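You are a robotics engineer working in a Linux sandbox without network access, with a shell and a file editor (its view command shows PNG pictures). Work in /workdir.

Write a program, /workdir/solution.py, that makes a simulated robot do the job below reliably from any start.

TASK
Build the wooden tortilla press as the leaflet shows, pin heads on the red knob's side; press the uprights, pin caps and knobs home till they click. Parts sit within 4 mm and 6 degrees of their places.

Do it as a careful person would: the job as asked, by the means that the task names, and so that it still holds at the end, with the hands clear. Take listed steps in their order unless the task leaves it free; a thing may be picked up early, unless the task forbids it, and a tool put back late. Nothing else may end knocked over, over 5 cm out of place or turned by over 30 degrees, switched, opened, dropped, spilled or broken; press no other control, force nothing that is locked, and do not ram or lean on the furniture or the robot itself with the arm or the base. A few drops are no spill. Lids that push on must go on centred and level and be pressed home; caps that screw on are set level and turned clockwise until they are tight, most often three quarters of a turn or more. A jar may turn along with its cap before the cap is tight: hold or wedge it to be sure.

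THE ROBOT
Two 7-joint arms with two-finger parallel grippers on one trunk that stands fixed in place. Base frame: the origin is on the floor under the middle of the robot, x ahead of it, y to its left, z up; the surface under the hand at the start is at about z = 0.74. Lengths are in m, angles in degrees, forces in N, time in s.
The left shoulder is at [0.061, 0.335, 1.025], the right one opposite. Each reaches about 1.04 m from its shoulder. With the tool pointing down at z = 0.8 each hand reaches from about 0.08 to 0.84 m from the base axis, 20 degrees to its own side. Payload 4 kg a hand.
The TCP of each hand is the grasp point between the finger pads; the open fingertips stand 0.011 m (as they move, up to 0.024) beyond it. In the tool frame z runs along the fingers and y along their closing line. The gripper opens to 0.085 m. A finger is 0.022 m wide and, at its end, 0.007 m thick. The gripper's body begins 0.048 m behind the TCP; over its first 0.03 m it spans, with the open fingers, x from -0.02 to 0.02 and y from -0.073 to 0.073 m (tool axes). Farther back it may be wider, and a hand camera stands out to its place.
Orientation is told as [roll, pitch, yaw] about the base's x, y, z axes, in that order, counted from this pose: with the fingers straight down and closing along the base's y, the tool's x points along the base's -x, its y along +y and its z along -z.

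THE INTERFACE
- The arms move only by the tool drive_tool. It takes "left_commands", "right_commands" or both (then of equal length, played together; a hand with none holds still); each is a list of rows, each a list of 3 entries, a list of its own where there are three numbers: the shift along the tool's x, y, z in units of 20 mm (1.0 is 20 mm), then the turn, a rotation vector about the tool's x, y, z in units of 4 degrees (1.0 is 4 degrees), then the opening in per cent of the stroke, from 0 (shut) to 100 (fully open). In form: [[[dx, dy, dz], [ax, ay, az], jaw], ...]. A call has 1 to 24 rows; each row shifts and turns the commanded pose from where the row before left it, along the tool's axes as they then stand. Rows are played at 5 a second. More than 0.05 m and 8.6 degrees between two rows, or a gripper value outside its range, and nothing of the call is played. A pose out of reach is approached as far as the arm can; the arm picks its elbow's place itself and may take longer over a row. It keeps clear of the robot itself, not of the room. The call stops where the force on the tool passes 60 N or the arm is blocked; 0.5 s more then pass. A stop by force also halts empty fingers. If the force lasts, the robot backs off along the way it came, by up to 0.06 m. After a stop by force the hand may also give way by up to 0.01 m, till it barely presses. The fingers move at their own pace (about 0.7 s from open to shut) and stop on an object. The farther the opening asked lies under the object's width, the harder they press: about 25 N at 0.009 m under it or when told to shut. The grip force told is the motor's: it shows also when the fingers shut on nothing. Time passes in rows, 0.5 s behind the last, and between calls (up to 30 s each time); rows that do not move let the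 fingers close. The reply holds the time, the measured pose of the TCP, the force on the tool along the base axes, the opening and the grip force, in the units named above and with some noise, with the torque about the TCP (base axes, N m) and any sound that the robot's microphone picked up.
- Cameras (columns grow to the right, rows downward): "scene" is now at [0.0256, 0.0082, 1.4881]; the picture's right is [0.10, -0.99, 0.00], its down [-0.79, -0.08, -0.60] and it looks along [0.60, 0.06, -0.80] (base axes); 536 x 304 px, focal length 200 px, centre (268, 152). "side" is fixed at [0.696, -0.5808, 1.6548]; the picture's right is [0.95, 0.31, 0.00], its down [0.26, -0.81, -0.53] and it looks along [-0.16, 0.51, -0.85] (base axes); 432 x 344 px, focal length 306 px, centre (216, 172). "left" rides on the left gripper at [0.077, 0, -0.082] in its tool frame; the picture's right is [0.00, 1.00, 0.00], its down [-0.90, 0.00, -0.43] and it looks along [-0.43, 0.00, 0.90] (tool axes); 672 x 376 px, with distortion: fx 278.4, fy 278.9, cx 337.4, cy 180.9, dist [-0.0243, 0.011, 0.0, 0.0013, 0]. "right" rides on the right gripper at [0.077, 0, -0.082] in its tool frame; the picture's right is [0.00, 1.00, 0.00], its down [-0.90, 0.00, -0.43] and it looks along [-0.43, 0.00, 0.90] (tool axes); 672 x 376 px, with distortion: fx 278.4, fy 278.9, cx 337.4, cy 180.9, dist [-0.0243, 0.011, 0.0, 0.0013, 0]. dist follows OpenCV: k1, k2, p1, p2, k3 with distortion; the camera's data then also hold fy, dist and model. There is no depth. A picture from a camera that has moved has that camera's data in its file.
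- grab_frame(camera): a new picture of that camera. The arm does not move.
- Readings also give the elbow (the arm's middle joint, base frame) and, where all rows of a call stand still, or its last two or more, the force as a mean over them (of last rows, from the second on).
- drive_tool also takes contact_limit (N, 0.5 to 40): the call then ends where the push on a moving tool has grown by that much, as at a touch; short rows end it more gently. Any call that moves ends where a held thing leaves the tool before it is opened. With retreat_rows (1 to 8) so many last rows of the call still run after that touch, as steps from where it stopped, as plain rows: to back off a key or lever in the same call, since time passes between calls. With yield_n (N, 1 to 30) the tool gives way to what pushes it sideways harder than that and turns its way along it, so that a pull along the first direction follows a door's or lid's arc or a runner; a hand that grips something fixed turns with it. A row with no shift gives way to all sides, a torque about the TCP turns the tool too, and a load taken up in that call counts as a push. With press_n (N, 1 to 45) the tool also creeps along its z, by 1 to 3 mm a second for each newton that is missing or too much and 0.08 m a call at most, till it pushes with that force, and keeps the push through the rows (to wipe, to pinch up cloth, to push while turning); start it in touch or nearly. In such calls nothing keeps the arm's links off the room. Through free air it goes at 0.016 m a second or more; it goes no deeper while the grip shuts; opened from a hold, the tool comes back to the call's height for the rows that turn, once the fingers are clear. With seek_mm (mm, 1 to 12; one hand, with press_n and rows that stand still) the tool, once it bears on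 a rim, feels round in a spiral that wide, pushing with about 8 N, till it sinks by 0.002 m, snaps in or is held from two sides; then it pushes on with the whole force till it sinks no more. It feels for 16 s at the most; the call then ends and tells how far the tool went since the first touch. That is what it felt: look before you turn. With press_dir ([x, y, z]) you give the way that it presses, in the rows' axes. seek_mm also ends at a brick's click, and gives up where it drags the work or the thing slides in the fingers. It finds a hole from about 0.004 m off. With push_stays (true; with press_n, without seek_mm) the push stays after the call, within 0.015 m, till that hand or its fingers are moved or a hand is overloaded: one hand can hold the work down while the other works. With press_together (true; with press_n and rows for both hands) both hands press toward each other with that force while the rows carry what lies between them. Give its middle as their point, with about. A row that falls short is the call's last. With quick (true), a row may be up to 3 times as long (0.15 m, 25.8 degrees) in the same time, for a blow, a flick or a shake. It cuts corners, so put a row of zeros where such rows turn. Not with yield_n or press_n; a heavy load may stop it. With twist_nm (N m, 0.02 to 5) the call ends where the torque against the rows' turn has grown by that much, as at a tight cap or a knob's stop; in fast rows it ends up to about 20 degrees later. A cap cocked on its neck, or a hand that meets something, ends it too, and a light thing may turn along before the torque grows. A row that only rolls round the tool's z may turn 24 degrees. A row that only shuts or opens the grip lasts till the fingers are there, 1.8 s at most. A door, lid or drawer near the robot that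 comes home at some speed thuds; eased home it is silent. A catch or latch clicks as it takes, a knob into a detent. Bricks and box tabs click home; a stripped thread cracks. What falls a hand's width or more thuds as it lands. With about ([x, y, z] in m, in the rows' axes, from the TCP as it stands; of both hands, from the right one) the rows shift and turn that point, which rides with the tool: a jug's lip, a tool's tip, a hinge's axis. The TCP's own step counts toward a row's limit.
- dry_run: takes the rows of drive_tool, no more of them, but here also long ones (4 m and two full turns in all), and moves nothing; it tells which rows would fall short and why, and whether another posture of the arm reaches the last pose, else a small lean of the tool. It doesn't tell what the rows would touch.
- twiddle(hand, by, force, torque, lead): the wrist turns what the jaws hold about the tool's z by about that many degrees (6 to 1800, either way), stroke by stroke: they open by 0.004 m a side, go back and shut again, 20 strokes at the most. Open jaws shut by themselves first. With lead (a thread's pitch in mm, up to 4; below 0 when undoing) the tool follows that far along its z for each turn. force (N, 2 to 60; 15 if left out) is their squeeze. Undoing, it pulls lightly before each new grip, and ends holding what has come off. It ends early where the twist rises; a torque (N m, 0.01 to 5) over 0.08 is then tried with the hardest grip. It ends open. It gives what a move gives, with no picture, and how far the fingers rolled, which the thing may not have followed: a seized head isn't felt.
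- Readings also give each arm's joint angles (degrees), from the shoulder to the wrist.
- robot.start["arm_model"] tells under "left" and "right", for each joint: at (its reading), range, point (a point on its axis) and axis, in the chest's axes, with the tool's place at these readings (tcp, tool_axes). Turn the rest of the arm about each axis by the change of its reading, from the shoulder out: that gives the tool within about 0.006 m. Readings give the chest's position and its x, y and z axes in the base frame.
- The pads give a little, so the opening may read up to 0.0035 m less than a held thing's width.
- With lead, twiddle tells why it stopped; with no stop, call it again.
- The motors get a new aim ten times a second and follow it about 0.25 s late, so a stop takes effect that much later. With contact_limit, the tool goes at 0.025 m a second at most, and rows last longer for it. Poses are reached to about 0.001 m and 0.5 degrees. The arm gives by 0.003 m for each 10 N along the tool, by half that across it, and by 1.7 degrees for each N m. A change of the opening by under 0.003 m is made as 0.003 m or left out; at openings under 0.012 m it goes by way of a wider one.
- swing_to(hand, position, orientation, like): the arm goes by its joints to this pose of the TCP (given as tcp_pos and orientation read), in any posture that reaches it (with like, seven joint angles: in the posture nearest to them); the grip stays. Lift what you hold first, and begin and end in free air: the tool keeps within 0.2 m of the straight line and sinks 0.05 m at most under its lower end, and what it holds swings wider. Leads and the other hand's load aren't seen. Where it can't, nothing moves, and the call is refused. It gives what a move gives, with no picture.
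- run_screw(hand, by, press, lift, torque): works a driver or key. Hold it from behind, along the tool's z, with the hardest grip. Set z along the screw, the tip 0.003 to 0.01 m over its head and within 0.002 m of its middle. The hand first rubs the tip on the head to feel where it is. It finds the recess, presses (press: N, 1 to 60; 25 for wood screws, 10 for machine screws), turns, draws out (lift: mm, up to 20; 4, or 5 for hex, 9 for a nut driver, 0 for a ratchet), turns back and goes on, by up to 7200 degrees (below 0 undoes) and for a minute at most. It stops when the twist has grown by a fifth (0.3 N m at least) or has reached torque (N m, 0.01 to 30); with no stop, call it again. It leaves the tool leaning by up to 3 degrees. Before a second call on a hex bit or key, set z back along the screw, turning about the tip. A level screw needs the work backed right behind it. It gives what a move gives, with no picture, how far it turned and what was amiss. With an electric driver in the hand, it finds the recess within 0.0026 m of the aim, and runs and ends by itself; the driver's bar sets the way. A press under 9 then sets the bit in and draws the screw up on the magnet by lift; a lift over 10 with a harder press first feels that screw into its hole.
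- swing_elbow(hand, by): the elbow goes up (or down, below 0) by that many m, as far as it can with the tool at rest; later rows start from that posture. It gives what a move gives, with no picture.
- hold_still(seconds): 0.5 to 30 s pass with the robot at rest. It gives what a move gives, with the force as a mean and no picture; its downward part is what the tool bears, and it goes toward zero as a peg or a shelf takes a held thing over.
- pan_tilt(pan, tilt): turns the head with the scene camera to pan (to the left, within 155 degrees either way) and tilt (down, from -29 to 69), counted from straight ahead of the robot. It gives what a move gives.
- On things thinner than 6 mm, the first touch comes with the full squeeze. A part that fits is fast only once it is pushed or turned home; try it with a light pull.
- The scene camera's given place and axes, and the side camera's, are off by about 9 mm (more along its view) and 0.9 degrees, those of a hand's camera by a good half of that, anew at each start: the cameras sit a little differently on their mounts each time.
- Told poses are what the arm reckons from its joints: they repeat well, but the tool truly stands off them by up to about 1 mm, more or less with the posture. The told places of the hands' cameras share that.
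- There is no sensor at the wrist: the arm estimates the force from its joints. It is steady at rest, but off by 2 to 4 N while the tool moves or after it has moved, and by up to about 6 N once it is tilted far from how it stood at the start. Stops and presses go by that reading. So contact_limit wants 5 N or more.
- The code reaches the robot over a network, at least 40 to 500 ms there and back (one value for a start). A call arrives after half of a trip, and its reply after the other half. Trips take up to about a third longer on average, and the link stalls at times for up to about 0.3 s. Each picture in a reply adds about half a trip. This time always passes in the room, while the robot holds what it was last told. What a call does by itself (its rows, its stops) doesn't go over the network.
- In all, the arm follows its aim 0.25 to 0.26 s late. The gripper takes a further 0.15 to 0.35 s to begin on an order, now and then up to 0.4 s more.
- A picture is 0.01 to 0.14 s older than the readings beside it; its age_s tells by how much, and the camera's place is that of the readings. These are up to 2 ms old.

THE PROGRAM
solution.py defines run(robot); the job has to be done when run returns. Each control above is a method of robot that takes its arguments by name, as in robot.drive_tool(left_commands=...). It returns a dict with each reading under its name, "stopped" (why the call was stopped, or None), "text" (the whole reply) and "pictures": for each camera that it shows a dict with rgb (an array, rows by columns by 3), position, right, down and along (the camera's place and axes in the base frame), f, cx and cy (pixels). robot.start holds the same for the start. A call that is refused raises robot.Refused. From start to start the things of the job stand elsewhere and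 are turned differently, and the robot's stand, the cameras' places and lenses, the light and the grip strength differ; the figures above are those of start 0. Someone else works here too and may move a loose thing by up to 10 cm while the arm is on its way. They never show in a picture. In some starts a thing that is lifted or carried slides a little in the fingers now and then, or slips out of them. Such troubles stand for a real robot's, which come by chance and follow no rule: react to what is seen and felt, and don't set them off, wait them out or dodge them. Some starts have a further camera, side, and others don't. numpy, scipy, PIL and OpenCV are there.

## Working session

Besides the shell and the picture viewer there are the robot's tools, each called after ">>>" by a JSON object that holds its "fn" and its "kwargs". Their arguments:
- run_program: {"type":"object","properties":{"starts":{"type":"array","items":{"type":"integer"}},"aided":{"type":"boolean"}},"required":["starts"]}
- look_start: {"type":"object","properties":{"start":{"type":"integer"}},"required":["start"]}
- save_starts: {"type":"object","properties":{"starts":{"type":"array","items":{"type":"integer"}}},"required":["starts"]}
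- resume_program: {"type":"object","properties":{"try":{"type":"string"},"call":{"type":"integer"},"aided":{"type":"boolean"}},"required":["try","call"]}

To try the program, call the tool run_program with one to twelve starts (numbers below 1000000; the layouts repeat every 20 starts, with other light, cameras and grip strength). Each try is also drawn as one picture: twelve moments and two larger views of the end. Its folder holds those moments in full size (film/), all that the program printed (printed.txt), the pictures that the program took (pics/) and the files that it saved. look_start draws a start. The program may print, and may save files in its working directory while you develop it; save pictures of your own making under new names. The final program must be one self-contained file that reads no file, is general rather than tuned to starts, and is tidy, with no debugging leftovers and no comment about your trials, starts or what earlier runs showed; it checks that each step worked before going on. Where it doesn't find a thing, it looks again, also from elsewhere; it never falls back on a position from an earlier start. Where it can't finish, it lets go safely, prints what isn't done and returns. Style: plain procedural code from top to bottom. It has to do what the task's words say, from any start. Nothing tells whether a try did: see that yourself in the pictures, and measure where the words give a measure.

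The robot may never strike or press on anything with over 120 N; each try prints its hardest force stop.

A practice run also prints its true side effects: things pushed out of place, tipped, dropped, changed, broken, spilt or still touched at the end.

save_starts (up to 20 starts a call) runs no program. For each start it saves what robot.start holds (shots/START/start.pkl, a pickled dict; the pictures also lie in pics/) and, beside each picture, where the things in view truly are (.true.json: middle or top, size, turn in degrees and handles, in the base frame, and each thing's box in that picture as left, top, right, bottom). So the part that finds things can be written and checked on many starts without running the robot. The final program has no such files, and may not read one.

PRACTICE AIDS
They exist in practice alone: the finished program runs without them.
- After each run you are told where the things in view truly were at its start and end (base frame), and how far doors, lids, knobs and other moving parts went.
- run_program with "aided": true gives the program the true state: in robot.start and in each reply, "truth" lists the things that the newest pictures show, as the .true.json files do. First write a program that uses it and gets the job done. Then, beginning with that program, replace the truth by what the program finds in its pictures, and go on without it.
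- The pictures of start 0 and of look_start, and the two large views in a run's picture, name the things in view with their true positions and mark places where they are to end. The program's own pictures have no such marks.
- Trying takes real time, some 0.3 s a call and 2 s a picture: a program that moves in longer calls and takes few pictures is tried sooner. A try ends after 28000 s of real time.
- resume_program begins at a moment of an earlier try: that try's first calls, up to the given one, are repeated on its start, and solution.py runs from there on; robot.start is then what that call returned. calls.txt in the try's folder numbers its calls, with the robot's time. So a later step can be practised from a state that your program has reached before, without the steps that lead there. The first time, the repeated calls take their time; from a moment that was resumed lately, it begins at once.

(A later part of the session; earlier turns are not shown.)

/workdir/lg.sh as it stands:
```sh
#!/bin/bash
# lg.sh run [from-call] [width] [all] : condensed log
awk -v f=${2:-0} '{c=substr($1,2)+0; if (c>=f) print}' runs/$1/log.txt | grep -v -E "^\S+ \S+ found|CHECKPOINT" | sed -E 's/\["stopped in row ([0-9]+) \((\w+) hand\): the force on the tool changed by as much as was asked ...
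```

```bash
cd /workdir && cat p3_find.py; cat fake.py
```

```text
# ---------------------------------------------------------------- finding parts

# Shades of each material, as middle and spread of log(r / g), log(r * b / g ** 2) and log(g),
# all counted from the table's own green.
SHADES = {
    "table": [((0.01, 0.01, -0.1), (0.035, 0.035, 0.35)), ((0.07, 0.12, 0.2), (0.025, 0.04, 0.15))],
    "wood": [((0.52, 0.34, -0.45), (0.06, 0.07, 0.3)), ((0.36, 0.40, 0.0), (0.06, 0.045, 0.2))],
    "dark": [((0.45, 0.38, -1.0), (0.06, 0.06, 0.22)), ((0.36, 0.38, -0.7), (0.05, 0.04, 0.15))],
    "pale": [((0.31, 0.17, 0.05), (0.04, 0.04, 0.25))],
    "white": [((0.16, 0.28, 0.3), (0.035, 0.03, 0.22))],
    "brass": [((0.44, -0.32, -0.3), (0.07, 0.12, 0.35)), ((0.2, -0.05, 0.5), (0.07, 0.1, 0.17))],
    "steel": [((0.19, 0.29, -0.1), (0.04, 0.04, 0.4))],
    "red": [((1.1, 1.08, -0.8), (0.17, 0.16, 0.4))],
    "green": [((-0.52, -0.92, -0.15), (0.12, 0.2, 0.35))],
}
MATERIALS = list(SHADES)
SEARCH_CORNER, SEARCH_SIZE = np.array([0.15, -0.75]), np.array([0.95, 1.55])
SOCKETS = [shift(x, SOCKET_Y, 0) for x in SOCKET_X]
PIN_HOLES = [shift(x, -0.005, -0.022) for x in SOCKET_X[2:]]
RESTING = {"cheek": (turn(EY, 90), turn(EX, 90), np.eye(4)), "post": (turn(EY, 90), turn(EX, 90), np.eye(4)),
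           "cap": (np.eye(4), turn(EX, 90), turn(EX, 180)),
           "red knob": (np.eye(4), turn(EX, 78), turn(EX, 180)), "green knob": (np.eye(4), turn(EX, 65), turn(EX, 180)),
           "long pin": (turn(EX, 86),), "short pin": (turn(EX, 85),)}
ROUND = ("cap", "red knob", "green knob", "long pin", "short pin")
FLOORED = ("base", "block", "board", "leaflet")
GREEN = {}      # hand: the table's colour as its camera last saw it


def likeness(view):
    """For each material, how well each pixel suits it, from 0 to 1."""
    if "likeness" not in view:
        logs = np.log(cv2.GaussianBlur(view["rgb"], (0, 0), 0.8) + 8)
        tint = np.dstack([logs[..., 0] - logs[..., 1], logs[..., 0] + logs[..., 2] - 2 * logs[..., 1], logs[..., 1]])
        green = tint[(tint[..., 0] < -0.05) & (tint[..., 0] > -0.35) & (tint[..., 1] < -0.12) & (tint[..., 2] > 3.9)]
        if len(green) > 0.06 * tint[..., 0].size or view["hand"] not in GREEN:
            GREEN[view["hand"]] = np.median(green, axis=0) if len(green) else np.median(tint, axis=(0, 1))
        tint -= GREEN[view["hand"]]
        off = [np.min([(((tint - np.float32(middle)) / np.float32(spread)) ** 2).sum(2) for middle, spread in shades], axis=0)
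               for shades in SHADES.values()]
        view["likeness"] = (1 / (1 + (np.array(off) / 10) ** 2)).astype(np.float16)
    return view["likeness"]


def paint(canvas, view, corners, value):
    pixels, local = project(view, corners)
    if local[:, 2].max() > 0.02:
        cv2.fillConvexPoly(canvas, cv2.convexHull(np.clip(pixels, -9999, 9999).round().astype(np.int32)), value)


def expected(view, poses, level=9.0):
    """The material that each pixel should show, as far as things are known; -1 where it tells nothing,
    as on the hands and on things above the level."""
    canvas = np.full(view["rgb"].shape[:2], -1 if "outline" in TABLE else 0, np.int16)
    if "outline" in TABLE:
        outline = TABLE["outline"]
        rim = np.linspace(outline, np.roll(outline, 1, axis=0), 30).reshape(-1, 3)
        ahead = project(view, rim)[1][:, 2] > 0.03
        if ahead.any():
            paint(canvas, view, rim[ahead], 0)
    for height, name in sorted((carry(pose, shape(n)["middle"])[2] * (n != "leaflet"), n) for n, pose in poses.items()):
        value = -1 if name == "leaflet" or height > level else MATERIALS.index(shape(name)["colour"])
        for body in shape(name)["solids"]:
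            paint(canvas, view, carry(poses[name], body["corners"]), value)
    for pose, body in hand_solids(view):
        paint(canvas, view, carry(pose, body["corners"]), -1)
    return canvas


def evidence(view, colour, poses, level=9.0):
    """For each pixel, how much better the colour explains it than what is known; and whether it tells at all."""
    known, like = expected(view, poses, level), likeness(view)
    lead = like[MATERIALS.index(colour)].astype(np.float32) - np.take_along_axis(like, np.maximum(known, 0)[None], 0)[0]
    return np.dstack([lead * (known >= 0), known >= 0]).astype(np.float32)


def from_above(views, maps, corner, cells, cell, levels):
    """The mean of the views' maps over a level grid, taken at each of the heights."""
    total = 0
    for view, image in zip(views, maps):
        lens = view["lens"] @ inv(camera(view))[:3]
        for z in levels:
            warp = lens @ [[0, cell, corner[0]], [cell, 0, corner[1]], [0, 0, z], [0, 0, 1]]
            ahead = warp[2, 0] * np.arange(cells[1]) + warp[2, 1] * np.arange(cells[0])[:, None] + warp[2, 2] > 0.03
            total = total + ahead[..., None] * cv2.warpPerspective(image, warp, (cells[1], cells[0]),
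                                                                   flags=cv2.INTER_LINEAR | cv2.WARP_INVERSE_MAP)
    return total[..., 0] / (total[..., 1] + 0.3 * len(levels))


def find_table(views):
    """Notes the outline of the green top."""
    TABLE.pop("outline", None)
    maps = [np.dstack([likeness(view)[0] * (expected(view, {}) == 0), expected(view, {}) == 0]).astype(np.float32) for view in views]
    green = from_above(views, maps, SEARCH_CORNER, (SEARCH_SIZE / 0.004).astype(int), 0.004, [TABLE["z"]]) > 0.4
    green = cv2.morphologyEx(green.astype(np.uint8), cv2.MORPH_OPEN, np.ones((5, 5)))
    hull = cv2.convexHull(np.argwhere(green).astype(np.int32))[:, 0] * 0.004 + SEARCH_CORNER
    TABLE["outline"] = np.column_stack([hull, np.full(len(hull), TABLE["z"])])


def footprint(name, pose, cell):
    """A template of what the part covers from above, about its middle, with a rim that counts against it."""
    half = int(np.linalg.norm(shape(name)["size"]) / 2 / cell) + 4
    mask = np.zeros((2 * half + 1, 2 * half + 1), np.uint8)
    for body in shape(name)["solids"]:
        cells = ((body["corners"] - shape(name)["middle"]) @ pose[:2, :3].T / cell + half)[:, ::-1]
        cv2.fillConvexPoly(mask, cv2.convexHull((cells * 16).round().astype(np.int32)), 1, shift=4)
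    return (1.3 * mask - 0.3 * cv2.dilate(mask, np.ones((5, 5)))).astype(np.float32) / mask.sum()


def patches(views, maps, zone):
    """The boxes around the largest spots where the colour shows, within the zone."""
    cells = np.ceil((zone[1] - zone[0]) / 0.005).astype(int)
    lead = np.max([from_above(views, maps, zone[0], cells, 0.005, [TABLE["z"] + z]) for z in (0.012, 0.04)], axis=0)
    spots = (cv2.blur(lead.astype(np.float32), (2, 2)) > 0.17).astype(np.uint8)
    count, labels, boxes, _ = cv2.connectedComponentsWithStats(cv2.dilate(spots, np.ones((9, 9))))
    weights = np.bincount(labels.ravel(), (spots * lead).ravel(), count)
    return [zone[0] + 0.005 * np.array([[i, j], [i + rows, j + columns]])
            for j, i, columns, rows, _ in boxes[1:][np.argsort(-weights[1:])[:4]]]


def guesses(name, views, maps, top, zone, count):
    """Poses in which the part would rest on something and cover the most of its colour."""
    part, found = shape(name), []
    cell = 0.005 if part["size"][:2].min() > 0.1 else 0.0025
    for corner, far in [zone] if name in FLOORED else patches(views, maps, zone):
        cells = np.ceil((far - corner) / cell).astype(int)
        spots = corner + cell * np.indices(cells).transpose(1, 2, 0)
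        support = cv2.medianBlur(height_at(top, spots), 5)
        for rest in RESTING.get(kind(name), [np.eye(4)]):
            corners = (part["corners"] - part["middle"]) @ rest[:3, :3].T
            under, height = -corners[:, 2].min(), np.ptp(corners[:, 2])
            plain = kind(name) in ROUND and abs(rest[2, 2]) > 0.99
            yaws = np.linspace(0, 360, 1 if plain else 2 * int(np.clip(np.ptp(corners[:, :2]) * 200, 12, 45)), endpoint=False)
            yaws = yaws[np.abs(yaws - 270) < 45] if name == "leaflet" else yaws
            turned = [turn(EZ, yaw) @ rest for yaw in yaws]
            for level in TABLE["z"] + np.array([0.002, 0.03, 0.06]):
                carried = np.abs(support - level) < 0.015
                if not carried.any():
                    continue
                shares = np.array([0.0] if name == "leaflet" else [0.3] if name == "plate" else [0.3, 0.6, 0.9])
                lead = from_above(views, maps, corner, cells, cell, level + height * shares).astype(np.float32)
                scores = carried * np.array([cv2.filter2D(lead, -1, footprint(name, pose, cell), borderType=cv2.BORDER_CONSTANT)
                                             for pose in turned])
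                for _ in range(count):
                    k, i, j = np.unravel_index(scores.argmax(), scores.shape)
                    place = frame(at=np.append(spots[i, j], support[i, j] + under))
                    found.append((scores[k, i, j] * np.sqrt(np.prod(np.ptp(corners[:, :2], axis=0))),
                                  place @ turned[k] @ frame(at=-part["middle"])))
                    scores[np.abs((yaws - yaws[k] + 180) % 360 - 180) < 22, max(i - 4, 0):i + 5, max(j - 4, 0):j + 5] = 0
    found.sort(key=lambda f: -f[0])
    return [pose for score, pose in found[:2 * count] if score > 0.3 * max(found[0][0], 0.002)]


def seats(name, poses):
    """Poses in which the part would stand in the socket block."""
    if "block" not in poses:
        return []
    if name in PIN_SHAFT:
        return [poses["block"] @ hole @ shift(0, 0, PIN_SHAFT[name]) for hole in PIN_HOLES]
    return [poses["block"] @ socket for socket in SOCKETS] if kind(name) in ("cheek", "post") else []


def coverage(name, pose, views, maps):
    """The mean evidence for the part's colour inside its outline."""
    total = np.zeros(2)
    for view, image in zip(views, maps):
        mask = np.zeros(image.shape[:2], np.uint8)
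        for body in shape(name)["solids"]:
            paint(mask, view, carry(pose, body["corners"]), 1)
        total += image[mask > 0].sum(0)
    return total[0] / (total[1] + 30)


def slack(name, pose):
    """How far a part that was found by its colour may yet have to move."""
    if name == "lever":
        return freedom((0.004, 0.005, 0.002), (1, 5, 2), pose[:3, :3])
    if name in FLOORED:
        return freedom((0.005, 0.005, 0), (0, 0, 3)) * (4 if name == "leaflet" else 1)
    if name == "plate":
        return freedom((0.005, 0.005, 0.001), (0.3, 0.3, 3))
    return freedom((0.004, 0.004, 0.001), (1.5, 1.5, 8))


def with_riders(name, pose):
    """The part's pose, and for the base those of all that is built on it."""
    return {name: pose, **{rider: pose @ seat for rider, seat in BUILT.items() if name == "base"}}


def judge(name, pose, views, maps, poses, reaches, free=None, trust=0.4):
    """Fits the part from this pose on; returns how well it then suits the pictures, its name and the pose.
    The trust is what its edges count for where its colour says nothing either way."""
    group = with_riders(name, pose)
    fitted, ((hits, count),) = fit(views, {**poses, **group}, [(list(group), slack(name, pose) if free is None else free)], reaches)
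    quality = hits / max(count, 1) * hits / (hits + 10)
    if name != "leaflet" and shape(name)["colour"] != "steel":    # the leaflet is printed, and steel mirrors what is around it
        quality *= np.clip(trust + 2 * coverage(name, fitted[name], views, maps), 0, 1)
    return quality, name, fitted[name]


def search(names, views, poses, zone, reaches=(5, 4, 3, 2, 1.5, 1.5), count=8):
    """The best find of any one of the named parts within the zone: its quality, name and pose."""
    finds, top = [(0, None, None)], heights({} if names[0] in FLOORED else poses)
    for name in {kind(n): n for n in names[::-1]}.values():
        maps = [evidence(view, shape(name)["colour"], poses) for view in views]
        finds += [judge(name, pose, views, maps, poses, reaches) for pose in seats(name, poses)]
        if name not in PIN_SHAFT or max(find[0] for find in finds) < 0.6:
            for pose in guesses(name, views, maps, top, zone, count):
                quality, _, pose = judge(name, pose, views, maps, poses, reaches)
                finds.append((quality * (0.75 if shape(name)["colour"] != "dark" and pose[2, 2] < 0.9 else 1), name, pose))
    return max(finds, key=lambda find: find[0])


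def refit(name, views, poses, starts, free=None):
    """The quality and the pose of the part's best fit from any of these poses on."""
    others = {n: pose for n, pose in poses.items() if n not in with_riders(name, starts[0])}
    maps = [evidence(view, shape(name)["colour"], others, carry(starts[0], shape(name)["middle"])[2] + 0.002) for view in views]
    fits = [judge(name, pose, views, maps, others, reaches, free, 0.8)
            for pose in starts for reaches in ((4, 3, 2, 1.5, 1.5), (10, 7, 5, 3, 2, 1.5, 1.5))]
    return max(fits, key=lambda f: f[0])[::2]


def look_alikes(name, pose):
    """The pose, and those that the part's outline can hardly be told from."""
    middle = shape(name)["middle"] * (1, 1, 0)
    return [pose @ frame(at=middle) @ turn(EZ, yaw) @ frame(at=-middle) @ turn(EY, roll)
            for yaw in (0, 180) for roll in ((0, 90, -90) if name == "lever" else (0,))]
"""offline kinematic stand-in: tests the planning only"""
import sys,time,traceback
exec(open('dev.py').read())
VERB='-v' in sys.argv
class Refused(Exception): pass
class Fake:
    Refused=Refused
    def __init__(s,start):
        s.start=start; s.q={h:np.radians(start[h+'_joint angles']) for h in HANDS}; s.jaw={h:100. for h in HANDS}; s.t=0; s.calls=0; s.swings=0; s.loaded_swings=0; s.notes=[]; s.low=9
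        s.pose={h:s.fk(h) for h in HANDS}
    def fk(s,h):
        R,p,_,_=forward(h,s.q[h][None]); return frame(R[0],p[0])
    def reply(s):
        r={'stopped':None,'text':'','clock':s.t,'pictures':{}}
        for h in HANDS:
            P=s.pose[h]; r[h+'_tcp_pos']=list(P[:3,3]); r[h+'_orientation']=list(Rotation.from_matrix(P[:3,:3]@TOOL_DOWN).as_euler('xyz',degrees=True))
            r[h+'_joint angles']=list(np.degrees(s.q[h])); r[h+'_elbow']=list(forward(h,s.q[h][None])[3][0,3]); r[h+'_force']=[0,0,0]; r[h+'_gripper_force']=0
            r[h+'_finger_gap']=max(s.jaw[h]/100*STROKE, NOW.get(h+' width',0) if h in HELD or s.__dict__.get('grab')==h else 0)
        return r
    def drive_tool(s,left_commands=None,right_commands=None,**o):
        s.calls+=1
        for h,rows in (('left',left_commands),('right',right_commands)):
            if not rows: continue
            assert len(rows)<=24
            path=[]; P=s.pose[h]
            for d,a,j in rows:
                if np.linalg.norm(d)*.02>.05 or np.linalg.norm(a)*4>8.6: raise Refused('row too long')
                P=P@frame(Rotation.from_rotvec(np.radians(np.array(a)*4.)).as_matrix(),np.array(d)*.02); path.append(P); s.jaw[h]=j
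            tr=follow(h,s.q[h][None],np.array(path)[None])[0]
            lo,hi=ARM[h]['range'].T; ok=((tr>lo)&(tr<hi)).all(1)
            if not ok.all():
                s.notes.append('short %s in %s'%(h,[f.name for f in traceback.extract_stack()][-6:-3]))
                k=np.argmin(ok)
                if k: s.q[h]=tr[k-1]; s.pose[h]=path[k-1]
            else: s.q[h]=tr[-1]; s.pose[h]=P
            if any(np.linalg.norm(r[0])>0 for r in rows):
                st=[f.name for f in traceback.extract_stack()]
                if not any(n in st for n in ('feel','drag','shift_both','draw_base_near','leave_end')) and st[-5:-3]!=['release','slide']:
                    top=heights({n:p for n,p in world().items() if n!=load(h)}); g=s.reply()[h+'_finger_gap']
                    hr=headroom(top,np.array(path),np.vstack(hand_cloud(g))).min()
                    if hr<0: s.notes.append('hit %.0f %s in %s'%(hr*1000,h,st[-7:-3]))
        s.t+=len(left_commands or right_commands)*.2+.8
        r=s.reply()
        if o.get('press_n',0)>30 or (left_commands and right_commands): r['text']='heard: snap'
        return r
    def swing_elbow(s,hand,by):
        a,c=postures(hand,s.pose[hand][None]); a=a[0]; z=forward(hand,a)[3][:,3,2]; z0=forward(hand,s.q[hand][None])[3][0,3,2]
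        ok=np.isfinite(c[0])&(a[:,5]*s.q[hand][5]>0)&(np.abs(a-s.q[hand]).max(1)<1.6)&(z<z0+by)&(z>z0); s.notes.append('elbow')
        if ok.any(): s.q[hand]=follow(hand,a[ok][z[ok].argmax()][None],s.pose[hand][None,None])[0,0]
        return s.reply()
    def dry_run(s,**k): s.calls+=1; return {}
    def swing_to(s,hand,position,orientation,like):
        s.q[hand]=np.radians(like); s.pose[hand]=s.fk(hand); s.t+=6; s.calls+=1; s.swings+=1; s.loaded_swings+=hand in HELD; return s.reply()
def dbg(*a):
    if VERB and a[0] not in('felt','shut','sits','pressed home','pushed','squeeze','eased','start') or a[0] in('TROUBLE','drag'): print('   ',*[np.round(x,3) if isinstance(x,(np.ndarray,float)) else x for x in a])
    if a[0]=='take': STAT.append('%s%s:%.1f%s'%(a[2][0],a[1].split()[0][:2] if 'knob' in a[1] or 'pin' in a[1] else a[1][:2],a[4],'L' if a[-1] else ''))
    if a[0]=='drag': STAT.append('DRAG')
def checkpoint(*a,**k): pass
def rel(*a): return ''
def F(h): return ''
def truth_of(n): return ''
def lean_of(p): return round(float(np.degrees(np.arccos(np.clip(-p[2,2],-1,1)))))
def dev_start(r,steps): return 'start'
def snap(hand): return {'id':0}
def confirm(*a,**k): return True
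def check_grip(*a): return True
def holds_on(h): return True
_lo=look_over
def look_over(hand,name,job):
    _lo(hand,name,job)
    if kind(name)=='cap': note(name,seated(name,job))
def take_stock(o): survey(o)
def get_bearings(o):
    survey(o)
    for hand in HANDS[::-1]:
        park(OTHER[hand]); side=ARM[hand]['side']
        for x,y in ((0.8, 0), (0.1, -0.8 * side), (-0.3, 0.2 * side), (0.4, 0.6 * side)): look(hand, middle_of("base"), 0.25, unit(np.array([x, y, -1.0])))
MOST_TROUBLES=3
def trial(s,change=None):
    global STAT
    STAT=[]; setup(s); HELD.clear(); BUILT.clear(); HOME.clear(); FAILED.clear(); NOW.clear()
    if change: change()
    st=ld('shots/%d/start.pkl'%s); r=Fake(st); st={**st,**r.reply()}; r.start=st; t=time.time(); print('START',s,end=' ',flush=True)
    run(r); print('  t=%.0f cpu=%.0f calls=%d swings=%d/%d'%(r.t,time.time()-t,r.calls,r.swings,r.loaded_swings),' '.join(STAT),*sorted(set(r.notes)),sep=' | ',flush=True); return r
if __name__=='__main__':
    for s in [int(a) for a in sys.argv[1:] if a[0]!='-']: trial(s)
```

```bash
cd /workdir && grep -n "REFUSED\|stops so far\|60 N\|passed" runs/01*/log.txt | cut -c1-330 | head -30; grep -c swing_to runs/01[5-8]*/log.txt; cat runs/018_start1/calls.txt | tail -12 | cut -c1-400
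```

```text
runs/010_start0/log.txt:46:[78 194s]    drive_tool {'press_n': 40} ['stops so far: 1, the hardest at 60 N', 'stopped in row 6 (left hand): the force on the tool passed its limit at 60 N (the readings are from after the stop); the commanded pose is now the measured one']
runs/010_start0/log.txt:48:[79 196s]    drive_tool {} ['stops so far: 1, the hardest at 60 N']
runs/010_start0/log.txt:49:[80 199s]    drive_tool {} ['stops so far: 1, the hardest at 60 N']
runs/010_start0/log.txt:50:[81 200s]    drive_tool {} ['stops so far: 1, the hardest at 60 N']
runs/010_start0/log.txt:53:[84 207s]    drive_tool {} ['stops so far: 1, the hardest at 60 N']
runs/010_start0/log.txt:54:[86 214s]    drive_tool {} ['stops so far: 1, the hardest at 60 N']
runs/010_start0/log.txt:55:[87 215s]    drive_tool {} ['stops so far: 1, the hardest at 60 N']
runs/010_start0/log.txt:56:[88 218s]    drive_tool {} ['stops so far: 1, the hardest at 60 N']
runs/010_start0/log.txt:57:[89 219s]    drive_tool {} ['stops so far: 1, the hardest at 60 N']
runs/010_start0/log.txt:60:[91 221s]    drive_tool {} ['stops so far: 1, the hardest at 60 N']
runs/010_start0/log.txt:61:[92 223s]    drive_tool {'contact_limit': 7} ['stops so far: 1, the hardest at 60 N']
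runs/010_start0/log.txt:62:[93 225s]    drive_tool {} ['stops so far: 1, the hardest at 60 N']
runs/010_start0/log.txt:63:[94 226s]    drive_tool {} ['stops so far: 1, the hardest at 60 N']
runs/010_start0/log.txt:64:[95 228s]    drive_tool {} ['stops so far: 1, the hardest at 60 N']
runs/010_start0/log.txt:65:[96 230s]    drive_tool {} ['stops so far: 1, the hardest at 60 N']
runs/010_start0/log.txt:67:[97 231s]    drive_tool {} ['stops so far: 1, the hardest at 60 N']
runs/010_start0/log.txt:68:[98 233s]    drive_tool {} ['stops so far: 1, the hardest at 60 N']
runs/010_start0/log.txt:72:[100 237s]    drive_tool {} ['stops so far: 1, the hardest at 60 N']
runs/010_start0/log.txt:73:[101 245s]    swing_to {'hand': 'right'} ['stops so far: 1, the hardest at 60 N']
runs/010_start0/log.txt:74:[103 249s]    drive_tool {} ['stops so far: 1, the hardest at 60 N']
runs/010_start0/log.txt:75:[104 251s]    drive_tool {} ['stops so far: 1, the hardest at 60 N']
runs/010_start0/log.txt:76:[105 252s]    drive_tool {} ['stops so far: 1, the hardest at 60 N']
runs/010_start0/log.txt:77:[106 254s]    drive_tool {} ['stops so far: 1, the hardest at 60 N']
runs/010_start0/log.txt:78:[107 255s]    drive_tool {} ['stops so far: 1, the hardest at 60 N']
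runs/018_start1/log.txt:102:[220 374s/67] REFUSED swing_to it found no way there; nothing moved
runs/018_start1/log.txt:120:[248 417s/73] REFUSED swing_to it found no way there; nothing moved
runs/018_start1/log.txt:138:[276 456s/78] REFUSED swing_to it found no way there; nothing moved
runs/018_start1/log.txt:167:[329 530s/89] REFUSED swing_to it found no way there; nothing moved
runs/015_start0/log.txt:0
runs/016_start1/log.txt:3
runs/016_start4/log.txt:7
runs/017_start0/log.txt:6
runs/017_start2/log.txt:3
runs/018_start1/log.txt:6
runs/018_start2/log.txt:1
runs/018_start4/log.txt:5
runs/018_start6/log.txt:5
326 530.2 s dry_run
327 534.7 s drive_tool
328 535.5 s drive_tool
329 535.6 s grab_frame
330 537.9 s drive_tool
331 539.1 s drive_tool
332 540.3 s drive_tool
333 541.0 s drive_tool
334 541.1 s grab_frame
335 541.8 s dry_run
336 547.2 s drive_tool
337 548.2 s drive_tool
```

```bash
cd /workdir && cat dev.py; cat t16.py; cat ed.py; ls runs
```

```text
import pickle,glob,sys,time
def dbg(*a): pass
for _f in ('p1_geom.py','p2_fit.py','p3_find.py','p4_arm.py')+tuple(sorted(glob.glob('p5_*.py'))): exec(compile(open(_f).read(),_f,'exec'))
np.set_printoptions(precision=4,suppress=True,linewidth=170)
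def ld(f): return pickle.load(open(f,'rb'))
def tool_of(r,h): return frame(Rotation.from_euler('xyz',r[h+'_orientation'],degrees=True).as_matrix()@TOOL_DOWN,r[h+'_tcp_pos'])
def old_view(f):
    d=ld(f); h='left' if '_left' in f else 'right'
    v=make_view(h,d['pic'],{k:tool_of(d['r'],k) for k in HANDS},{k:d['r'][k+'_finger_gap'] for k in HANDS}); v['file']=f; v['pic']=d['pic']; return v
def overlay(view,poses,names,sc=4,around=None,half=(110,80),hands=False,gamma=0.7,dots=True):
    im=(255*(view['rgb'][:,:,::-1]/255.)**gamma).astype(np.uint8)
    if around is None: c=np.array([336,188]); half=(336,188)
    else: c=np.round(project(view,np.array([around],float))[0][0]).astype(int)
    o=c-half
    M=np.array([[sc,0,-o[0]*sc],[0,sc,-o[1]*sc]],float)
    im=cv2.warpAffine(im,M,(int(2*half[0]*sc),int(2*half[1]*sc)),flags=cv2.INTER_CUBIC)
    for n in names:
        i=visible_edges(view,n,poses)
        if len(i)==0: continue
        px=project(view,carry(poses[n],shape(n)['at'][i]))[0]
        for p in (px-o)*sc: cv2.circle(im,tuple(np.round(p*8).astype(int)),8 if sc>2 else 5,(255,255,0),-1,cv2.LINE_AA,3)
    if hands:
        for pose,b in hand_solids(view):
            px,l=project(view,carry(pose,b['corners']))
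            if l[:,2].min()>0.006: cv2.polylines(im,[cv2.convexHull(((px-o)*sc).astype(np.int32))],True,(0,255,255),1)
    return im
def grid(ims,cols,out='pics/a.png'):
    ims=list(ims); H=max(i.shape[0] for i in ims); W=max(i.shape[1] for i in ims)
    ims=[np.pad(i,((0,H-i.shape[0]),(0,W-i.shape[1]),(0,0))) for i in ims]
    while len(ims)%cols: ims.append(ims[0]*0)
    cv2.imwrite(out,np.vstack([np.hstack(ims[i:i+cols]) for i in range(0,len(ims),cols)]))
NAMES={'tortilla press base':'base','press plate':'plate','press lever':'lever','hinge cheek':'cheek','lever post':'post','long pin':'long pin','short pin':'short pin','pin cap':'cap','small red knob':'red knob','large green knob':'green knob','socket block':'block','parts board':'board','leaflet':'leaflet'}
def truth_poses(things):
    "poses from truth; lying uprights get a guessed roll"
    P={}
    for t in things:
        if t['name'] not in NAMES: continue
        k=NAMES[t['name']]; n=k
        if k in('cheek','post','cap'): n=k+(' 2' if k+' 1' in P else ' 1')
        R=turn(EZ,t['yaw'])
        if k in('cheek','post') and t['tilt']>45: R=R@turn(EY,90)
        P[n]=frame(at=t['centre'])@R@frame(at=-MODELS[k]['middle'])
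    return P
def start_truth(s):
    import json; T={}
    for f in glob.glob(f'shots/{s}/pics/*.true.json'):
        for t in json.load(open(f))['things']: T[(t['name'],tuple(t['centre']))]=t
    return [T[k] for k in sorted(T)]
def view_of(f,use_axes=False):
    d=ld(f); pic=dict(d['pic']); pic['rgb']=cv2.imdecode(pic['rgb'],1); h=d['hand']
    tools={k:tool_of(d['r'],k) for k in HANDS}
    if use_axes: tools[h][:3,:3]=Rotation.from_matrix(np.array([pic['right'],pic['down'],pic['along']]).T@CAMERA_AXES.T).as_matrix()
    v=make_view(h,pic,tools,{k:d['r'][k+'_finger_gap'] for k in HANDS}); v['file']=f; v['d']=d; v['pic']=pic; return v
def views_of(run,pat='*',**k): return [view_of(f,**k) for f in sorted(glob.glob(f'runs/{run}*/v[0-9]*{pat}.pkl'))]
def survey_views(s): return [view_of(f,True) for f in sorted(glob.glob('runs/00[78]_start%d/v*.pkl'%s))]
LAB=ld('labels.pkl')
def places(B):
    X=turn(EY,90); X2=turn(EY,-90)
    return [('cheek 1',B@shift(-CHEEK_X,SLOT_Y,0)),('cheek 2',B@shift(CHEEK_X,SLOT_Y,0)),('plate',B),('long pin',B@shift(.043,SLOT_Y,.02)@X),('cap 1',B@shift(-.044,SLOT_Y,.02)@X2),('red knob',B@frame(at=PLATE_PEG)),
     ('post 1',B@shift(-POST_X,-SLOT_Y,0)),('post 2',B@shift(POST_X,-SLOT_Y,0)),('lever',B@shift(0,-SLOT_Y,.06)),('short pin',B@shift(.031,-SLOT_Y,.06)@X),('cap 2',B@shift(-.032,-SLOT_Y,.06)@X2),('green knob',B@shift(0,-SLOT_Y,.06)@frame(at=LEVER_PEG))]
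def setup(s):
    L,M,T=LAB[s]; F,M=ld('found%d.pkl'%s); MOUNT.update(M); GREEN.clear(); find_table(survey_views(s))
    load_arms(ld('shots/%d/start.pkl'%s)); PARTS.clear(); PARTS.update(F)
def state_of(v):
    d=v['d']; MOUNT.update(d['mount']); PARTS.clear(); PARTS.update(d['parts']); TABLE.update(d['table']); HELD.clear(); HELD.update(d['held']); BUILT.clear(); BUILT.update(d.get('built',{}))
    return {**PARTS,**{n:v['tools'][h]@g for h,(n,g) in HELD.items()}}
def vw(run,i): return view_of(glob.glob('runs/%s/v%03d_*.pkl'%(run,i))[0],True)
def show(run,ids,sc=1.2,cols=2,around=None,half=(110,80),names=None,out='pics/a.png'):
    ims=[]
    for i in ids:
        v=vw(run,i); W=state_of(v); c=None
        if around: c=carry(W[around],shape(around)['middle']) if isinstance(around,str) else around
        ims.append(overlay(v,W,[n for n in W if n!='leaflet' and (names is None or n in names)],sc=sc,around=c,half=half))
    grid(ims,cols,out)
def view_at(run,call):
    for f in sorted(glob.glob('runs/%s/v*.pkl'%run)):
        if ld(f)['call']==call: return view_of(f,True)
def parts_of(name,views,poses,free=None):
    others={n:p for n,p in poses.items() if n not in with_riders(name,poses[name])}; g=with_riders(name,poses[name])
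    maps=[evidence(v,shape(name)['colour'],others,carry(poses[name],shape(name)['middle'])[2]+.002) for v in views]
    fitted,((h,c),)=fit(views,{**others,**g},[(list(g),slack(name,poses[name]) if free is None else free)],(4,3,2,1.5,1.5))
    return 'hits %d/%d cov %.2f'%(h,c,coverage(name,fitted[name],views,maps)),fitted
def hitmap(v,W,name,sc=8,half=(40,35),names=None):
    c=carry(W[name],shape(name)['middle']); im=overlay(v,W,[],sc=sc,around=c,half=half)
    o=np.round(project(v,np.array([c]))[0][0]).astype(int)-half
    for n in names or [name]:
        i=visible_edges(v,n,W)
        if not len(i): continue
        pts=carry(W[n],shape(n)['at'][i])
        off,st,_=match_edges(v,pts,shape(n)['along'][i]@W[n][:3,:3].T,1.5)
        for p,a,s in zip((project(v,pts)[0]-o)*sc,off,st):
            cv2.circle(im,tuple(np.round(p).astype(int)),2,(255,255,0) if s>0.03 and abs(a)<1 else (255,0,255) if s>0.03 else (0,0,255),-1)
    return im
import sys
exec(open('dev.py').read())
def load_ck(run,n):
    d=ld('runs/%s/ck%04d.pkl'%(run,n))
    for k in "PARTS HELD BUILT TABLE MOUNT GREEN ARM NOW".split(): globals()[k].clear(); globals()[k].update(d[k])
    HOME[:]=d['HOME']
    fs=[f for f in sorted(glob.glob('runs/%s/v*.pkl'%run)) if ld(f)['call']<=n]
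    NOW.update(ld(fs[-1])['r']); return d['more'].get('steps')
if __name__=='__main__':
    steps=load_ck('017_start2',70)
    for n,p in PARTS.items(): print(n,carry(p,shape(n)['middle']).round(3),np.degrees(rotvec(p[:3,:3])).round(0))
    far = carry(PARTS["base"], shape("base")["corners"])[:, 0].max()
    ways = [np.array([-x, y, 0]) for x in np.arange(far - 0.67, 0.025, -0.015) for y in (0, 0.012, -0.012, 0.03, -0.03)]
    print(far,clear_slides('base',ways)[:3]); print(TABLE['outline'][:,:2].T)
    for h in HANDS:
        print(h,at_rest(h,'base',GRASPS['base'],PARTS['base'],((0.0018,0),),ground('base'))[0])
        print(at_goal(h,'cheek 1',GRASPS['cheek'],goal_of(steps[0]),ground('cheek 1'))[0].min())
def sub(f,a,b,n=1):
    s=open(f).read(); assert s.count(a)>=1,(f,a); assert n==0 or s.count(a)==1,("many",f,a); open(f,'w').write(s.replace(a,b))
def between(f,a,b,new):
    s=open(f).read(); i=s.index(a); j=s.index(b,i) if b else len(s); open(f,'w').write(s[:i]+new+s[j:])
002_start1
003_start3
004_start4
005_start4
006_start7
007_start0
007_start1
007_start2
007_start3
007_start4
007_start5
007_start6
007_start7
007_start8
007_start9
008_start10
008_start11
008_start12
008_start13
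008_start14
008_start15
008_start16
008_start17
008_start18
008_start19
009_start9
010_start0
010_start15
011_start0
011_start15
012_start0
012_start15
012_start3
013_start0
014_start0
015_start0
016_start1
016_start4
017_start0
017_start2
018_start1
018_start2
018_start4
018_start6
```

```bash
cd /workdir && ./lg.sh 018_start6 0 230 | head -120
```

```text
[0 0s/1] start
[32 40s/4] confirm block 0.5851 [0.3 0. ]
[69 113s/44] STEP 0 cheek
[69 113s/44] take base left cost 0.0832 lean 0 0 open 0.059 False
[83 156s/44] pulled [-0.0627 0. 0. ] [-0.0629 -0.0002 -0. ] [5.3 -0.1 1.8]
[88 162s/51] take cheek 2 right cost 2.9238 lean 60 30 open 0.05 False
[105 195s/52] bring cheek 2 0.2853 0.044 60
[122 219s/52] felt [0.8 -0.1 1.4] [-0.3 0. ] [-0.3 -0.1 1.9]
[123 221s/52] {'press_n': 36} ['heard: snap']
[123 221s/52] pressed home [1.6 0.1 -1.6] [-1.8 -0.2] [-8.8 -8.3 35.8]
[128 228s/53] sits cheek 2 [-0. -0.1 0.2] [-0. 0.] cheek 2 err [-0.8 -0.4 -0.4] tilt 0/0
[128 228s/53] STEP 1 cheek
[128 228s/56] take cheek 1 right cost 3.144 lean 110 20 open 0.05 True
[141 249s/57] grip cheek 1 0.5866 [0.1 0.3 0.1] [0. 0.2 -0. ]
[150 260s/58] take cheek 1 right cost 0.833 lean 60 30 open 0.05 False
[166 281s/59] bring cheek 1 0.4181 0.044 60
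[180 300s/60] felt [0.5 -0.5 1.1] [-0.7 0.1] [0.9 -0.6 3.6]
[181 302s/60] {'press_n': 36} ['heard: snap']
[181 302s/60] pressed home [1. -0.1 -1. ] [-2.3 -0.2] [-8.5 -5.8 36.6]
[186 309s/60] sits cheek 1 [0.1 -0.1 -0.1] [0. 0.] cheek 1 err [-0.2 -0. -0.5] tilt 0/0
[186 309s/60] STEP 2 plate
[186 309s/60] take plate left cost 0.4929 lean 0 0 open 0.038 False
[187 309s/60] dry run failed right [0.26 -0.56 1.05]
[207 348s/62] bring plate 0.2047 0.032 0
[223 370s/63] felt [-0.8 -0.7 -0.3] [-0. 0.2 0.1] [2.2 -0.7 -4.6]
[228 376s/63] sits plate [-0.2 -0. -0.3] [0. 0.1 0. ] plate err [-1.5 0.2 -0.1] tilt 0/0
[228 376s/63] STEP 3 long pin
[228 376s/65] take long pin left cost 2.6998 lean 45 45 open 0.036 True
[249 408s/66] grip long pin 0.4258 [0.6 -0.1 -0.2] [-0. -0.8 0. ]
[254 415s/67] confirm long pin 0.5887 [1. 1.6]
[254 415s/67] take long pin left cost 1.3606 lean 105 19 open 0.036 False
[259 421s/68] confirm long pin 0.4694 [1.1 0.4]
[270 436s/68] grip long pin 0.3622 [-0.1 -0.3 0.2] [0. 0.1 -0. ]
[270 436s/69] bring long pin 0.8226 0.03 46
[272 438s/69] {} ['stopped in row 4 (left hand): the held thing left the tool; the commanded pose is now the measured one']
[272 438s/69] TROUBLE the left arm can't get to the place of the long pin
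[302 477s/76] STEP 2 plate
[302 477s/76] STEP 3 long pin
[302 477s/77] drag long pin [-0.1212 -0.07 0. ]
[311 513s/78] poke long pin left 45 0.5935
[313 514s/78] confirm long pin 0.1731 [3.5 3.6]
[313 514s/78] TROUBLE the long pin isn't where it was
[342 551s/85] STEP 2 plate
[342 551s/85] STEP 3 long pin
[342 551s/86] drag long pin [-0.1212 -0.07 0. ]
[350 579s/87] poke long pin left 45 0.8131
[352 580s/87] confirm long pin 0.2432 [1.7 0.9]
[352 580s/87] TROUBLE the long pin isn't where it was
[381 618s/93] STEP 2 plate
[381 618s/93] STEP 3 long pin
[381 618s/94] drag long pin [-0.1212 -0.07 0. ]
[387 637s/95] poke long pin left 45 0.8158
[389 638s/95] confirm long pin 0.2099 [1.6 0.8]
[389 638s/95] TROUBLE the long pin isn't where it was
```

```bash
cd /workdir && ./lg.sh 018_start4 0 200 | grep -v "sits\|felt\|pressed home\|squeeze\|press_n" | head -90
```

```text
[0 0s/1] start
[69 115s/46] STEP 0 cheek
[69 115s/46] take base left cost 0.1695 lean 0 0 open 0.035 False
[83 161s/47] pulled [-0.0514 0. 0. ] [-0.0506 0.0002 0. ] [3.4 -0.3 -0.1]
[88 167s/51] take cheek 2 left cost 0.4821 lean 30 30 open 0.05 False
[104 194s/52] bring cheek 2 0.0922 0.044 29
[119 212s/53] {'contact_limit': 7} [touch 3]
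[120 214s/53] pressed [0.3 0.4 0.6] [-0.3 -0.2] [-3.7 4.4 9.7]
[127 224s/53] STEP 1 cheek
[127 224s/56] take cheek 1 right cost 3.0234 lean 90 0 open 0.05 True
[157 277s/58] take cheek 1 left cost 1.5174 lean 38 52 open 0.05 False
[175 306s/59] bring cheek 1 0.6021 0.044 37
[187 322s/59] grip cheek 1 0.5691 [0.1 -0. 0. ] [-0. 0.4 0. ]
[197 337s/60] STEP 2 plate
[197 337s/60] take plate left cost 0.3374 lean 0 0 open 0.038 False
[211 357s/61] bring plate 0.089 0.032 0
[215 362s/62] grip plate 0.3727 [0.3 -0. 0. ] [-0. -1.3 -0. ]
[230 383s/64] TROUBLE the plate isn't fully in its place
[259 419s/70] confirm green knob 0.5351 [0.9 0.4]
[259 419s/71] STEP 2 plate
[259 419s/72] take plate left cost 0.4025 lean 0 0 open 0.038 False
[277 452s/73] bring plate 0.0318 0.032 0
[297 478s/74] STEP 3 long pin
[297 478s/75] take long pin right cost 1.7038 lean 60 60 open 0.036 False
[317 517s/77] bring long pin 1.0398 0.03 41
[330 535s/77] grip long pin 0.4823 [-0.1 0. 0. ] [0. 0.1 -0.1]
[340 552s/79] confirm base 0.1056 [0.6 0.1]
[340 552s/79] TROUBLE the base isn't where it was
[371 592s/83] confirm base 0.1442 [0.7 0.1]
[371 592s/85] confirm green knob 0.5736 [0.8 0.4]
[371 592s/87] confirm long pin 0.2028 [0.8 0.2]
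[371 592s/88] STEP 3 long pin
[371 592s/90] drag long pin [0.0495 -0.0495 0. ]
[374 608s/90] poke long pin right 0 0.223
[376 609s/91] confirm long pin 0.5226 [1.9 2. ]
[384 621s/91] confirm long pin 0.5098 [1.1 0.9]
[384 621s/91] TROUBLE the long pin didn't slide as it should
[417 668s/97] STEP 2 plate
[417 668s/97] STEP 3 long pin
[417 668s/97] take long pin right cost 2.5371 lean 75 11 open 0.036 False
[422 680s/98] confirm long pin 0.4094 [0.8 0.8]
[422 680s/98] TROUBLE the long pin isn't where it was
[455 728s/103] STEP 2 plate
[455 728s/103] STEP 3 long pin
[455 728s/103] take long pin right cost 2.5434 lean 75 11 open 0.036 False
[471 753s/104] bring long pin 1.4862 0.026 21
[481 767s/105] confirm base 0.5283 [0.3 0.1]
[491 783s/105] confirm long pin 0.5625 [1.2 0. ]
[496 803s/106] poke long pin right 52 1.2386
[503 810s/106] pushed [0. 0. -0.2] [-0. 0.] [0.7 1.4 -0.1]
[508 816s/107] STEP 4 cap
[508 816s/109] take cap 1 left cost 3.4144 lean 38 38 open 0.036 False
[527 849s/110] bring cap 1 1.5324 0.026 53
[533 864s/110] poke long pin right 47 1.2478
[540 872s/110] pushed [0. -0. -0.2] [0. -0.] [1. 0.4 1.3]
[553 888s/111] {} ['heard: snap']
[562 899s/112] STEP 5 red knob
[562 899s/113] take red knob right cost 0.2776 lean 30 30 open 0.042 False
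[569 913s/114] confirm red knob 0.5473 [0.8 0. ]
[580 927s/114] grip red knob 0.4727 [-0.6 -0. 0.4] [-0. 0.3 -0. ]
[580 927s/115] bring red knob 0.1085 0.036 30
[584 932s/115] grip red knob 0.5294 [-0.4 -0. 0.4] [-0. 0.2 -0. ]
[592 942s/116] confirm plate 0.492 [0.1 0.1]
[596 948s/116] {'contact_limit': 7} [touch 4]
[597 950s/116] pressed [-0.1 -0.6 10. ] [0.6 0.3] [-4.7 0.1 9. ]
[598 951s/116] {'contact_limit': 7} [touch 3]
[599 956s/116] pressed [0.5 -1.7 1.1] [0.2 0.6] [0.6 0.5 1.6]
[606 965s/116] STEP 6 post
[606 965s/122] take post 2 right cost 0.2681 lean 15 15 open 0.032 False
[622 994s/123] bring post 2 0.1814 0.026 14
[638 1017s/124] {'contact_limit': 7} [touch 5]
[644 1026s/124] STEP 7 post
[644 1026s/127] take post 1 right cost 2.9099 lean 110 20 open 0.05 True
[651 1042s/128] {'contact_limit': 7} [touch 8]
[651 1042s/128] TROUBLE the fingers met something beside the post 1
[682 1081s/132] confirm post 1 0.0 [2.2 0.4]
[682 1081s/132] confirm green knob 0.5456 [1.1 0.3]
[682 1081s/134] STEP 7 post
[682 1081s/134] take post 1 right cost 1.2455 lean 45 45 open 0.05 False
[698 1108s/135] bring post 1 0.297 0.044 44
[710 1124s/136] grip post 1 0.5939 [-0.3 -0. 0.2] [0. 0.4 -0. ]
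[710 1124s/136] confirm base 0.5331 [0.2 0. ]
[718 1137s/136] confirm base 0.572 [0.4 0. ]
[718 1137s/136] confirm post 1 0.5724 [2.2 1.2]
[718 1137s/136] STEP 8 lever
[718 1137s/136] take lever left cost 1.3186 lean 0 0 open 0.038 False
[737 1170s/137] bring lever 0.0582 0.032 0
[756 1194s/139] STEP 9 short pin
[756 1194s/140] take short pin left cost 1.2455 lean 52 52 open 0.036 False
[771 1217s/140] bring short pin 1.0502 0.03 56
```

```bash
cd /workdir && ./lg.sh 018_start4 210 200 1 | head -24; grep -h "confirm base" runs/01[78]*/log.txt | awk '{print $5}' | sort -n | head -20 | tr '\n' ' '
```

```text
[211 357s/61] grip plate 0.8133 [0.6 -0. 0.7] [0.1 0.1 -0. ]
[211 357s/61] sight 31 plate err [-0.1 1.1 -0.1] tilt 0/0
[211 357s/61] bring plate 0.089 0.032 0
[215 362s/62] grip plate 0.3727 [0.3 -0. 0. ] [-0. -1.3 -0. ]
[215 362s/63] grip again plate 0.6154 [-3.8 0. 8.1] [0.3 2.9 0. ] 24.7559
[215 362s/63] confirm base 0.8044 [1.2 0.1]
[215 362s/63] sight 32 base err [0.2 1. 0.1] tilt 0/0 plate err [-2.6 1.9 -1.9] tilt 2/3
[221 371s/63] grip plate 0.6797 [-0.3 -0.1 -0.7] [-0.3 0.5 -0. ]
[221 371s/63] sight 33 plate err [-2.5 1.8 -0.2] tilt 0/1
[221 371s/63] confirm base 0.7423 [0.3 0. ]
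[225 377s/63] felt [-0.4 0.6 0. ] [-0. 0.1 -0.2] [-1.1 1.3 -3.5]
[230 383s/64] confirm base 0.6856 [0.5 0. ]
[230 383s/64] sight 34 base err [-0. 1.5 -0.1] tilt 0/0 
[230 383s/64] confirm plate 0.6318 [3.3 0.1]
[230 383s/64] sits plate [-0.1 3.3 -0.1] [-0.1 0. -0. ] plate err [0. 1.3 0.3] tilt 0/0
[230 383s/64] TROUBLE the plate isn't fully in its place
[259 419s/67] confirm base 0.7984 [0.4 0. ]
[259 419s/68] confirm block 0.9374 [0.2 0. ]
[259 419s/68] confirm board 0.8159 [0.6 0. ]
[259 419s/68] confirm lever 0.9481 [0.7 0.1]
[259 419s/68] confirm post 1 0.8958 [1.6 1.6]
[259 419s/69] confirm post 2 0.8321 [0.6 0.9]
[259 419s/69] confirm short pin 0.7751 [0.1 0.6]
[259 419s/69] confirm long pin 0.7304 [0.2 1.3]
0.1056 0.1442 0.4808 0.5061 0.5258 0.5283 0.5331 0.5332 0.5426 0.572 0.5845 0.5851 0.5934 0.5962 0.599 0.6046 0.6047 0.6082 0.6165 0.6213 
```

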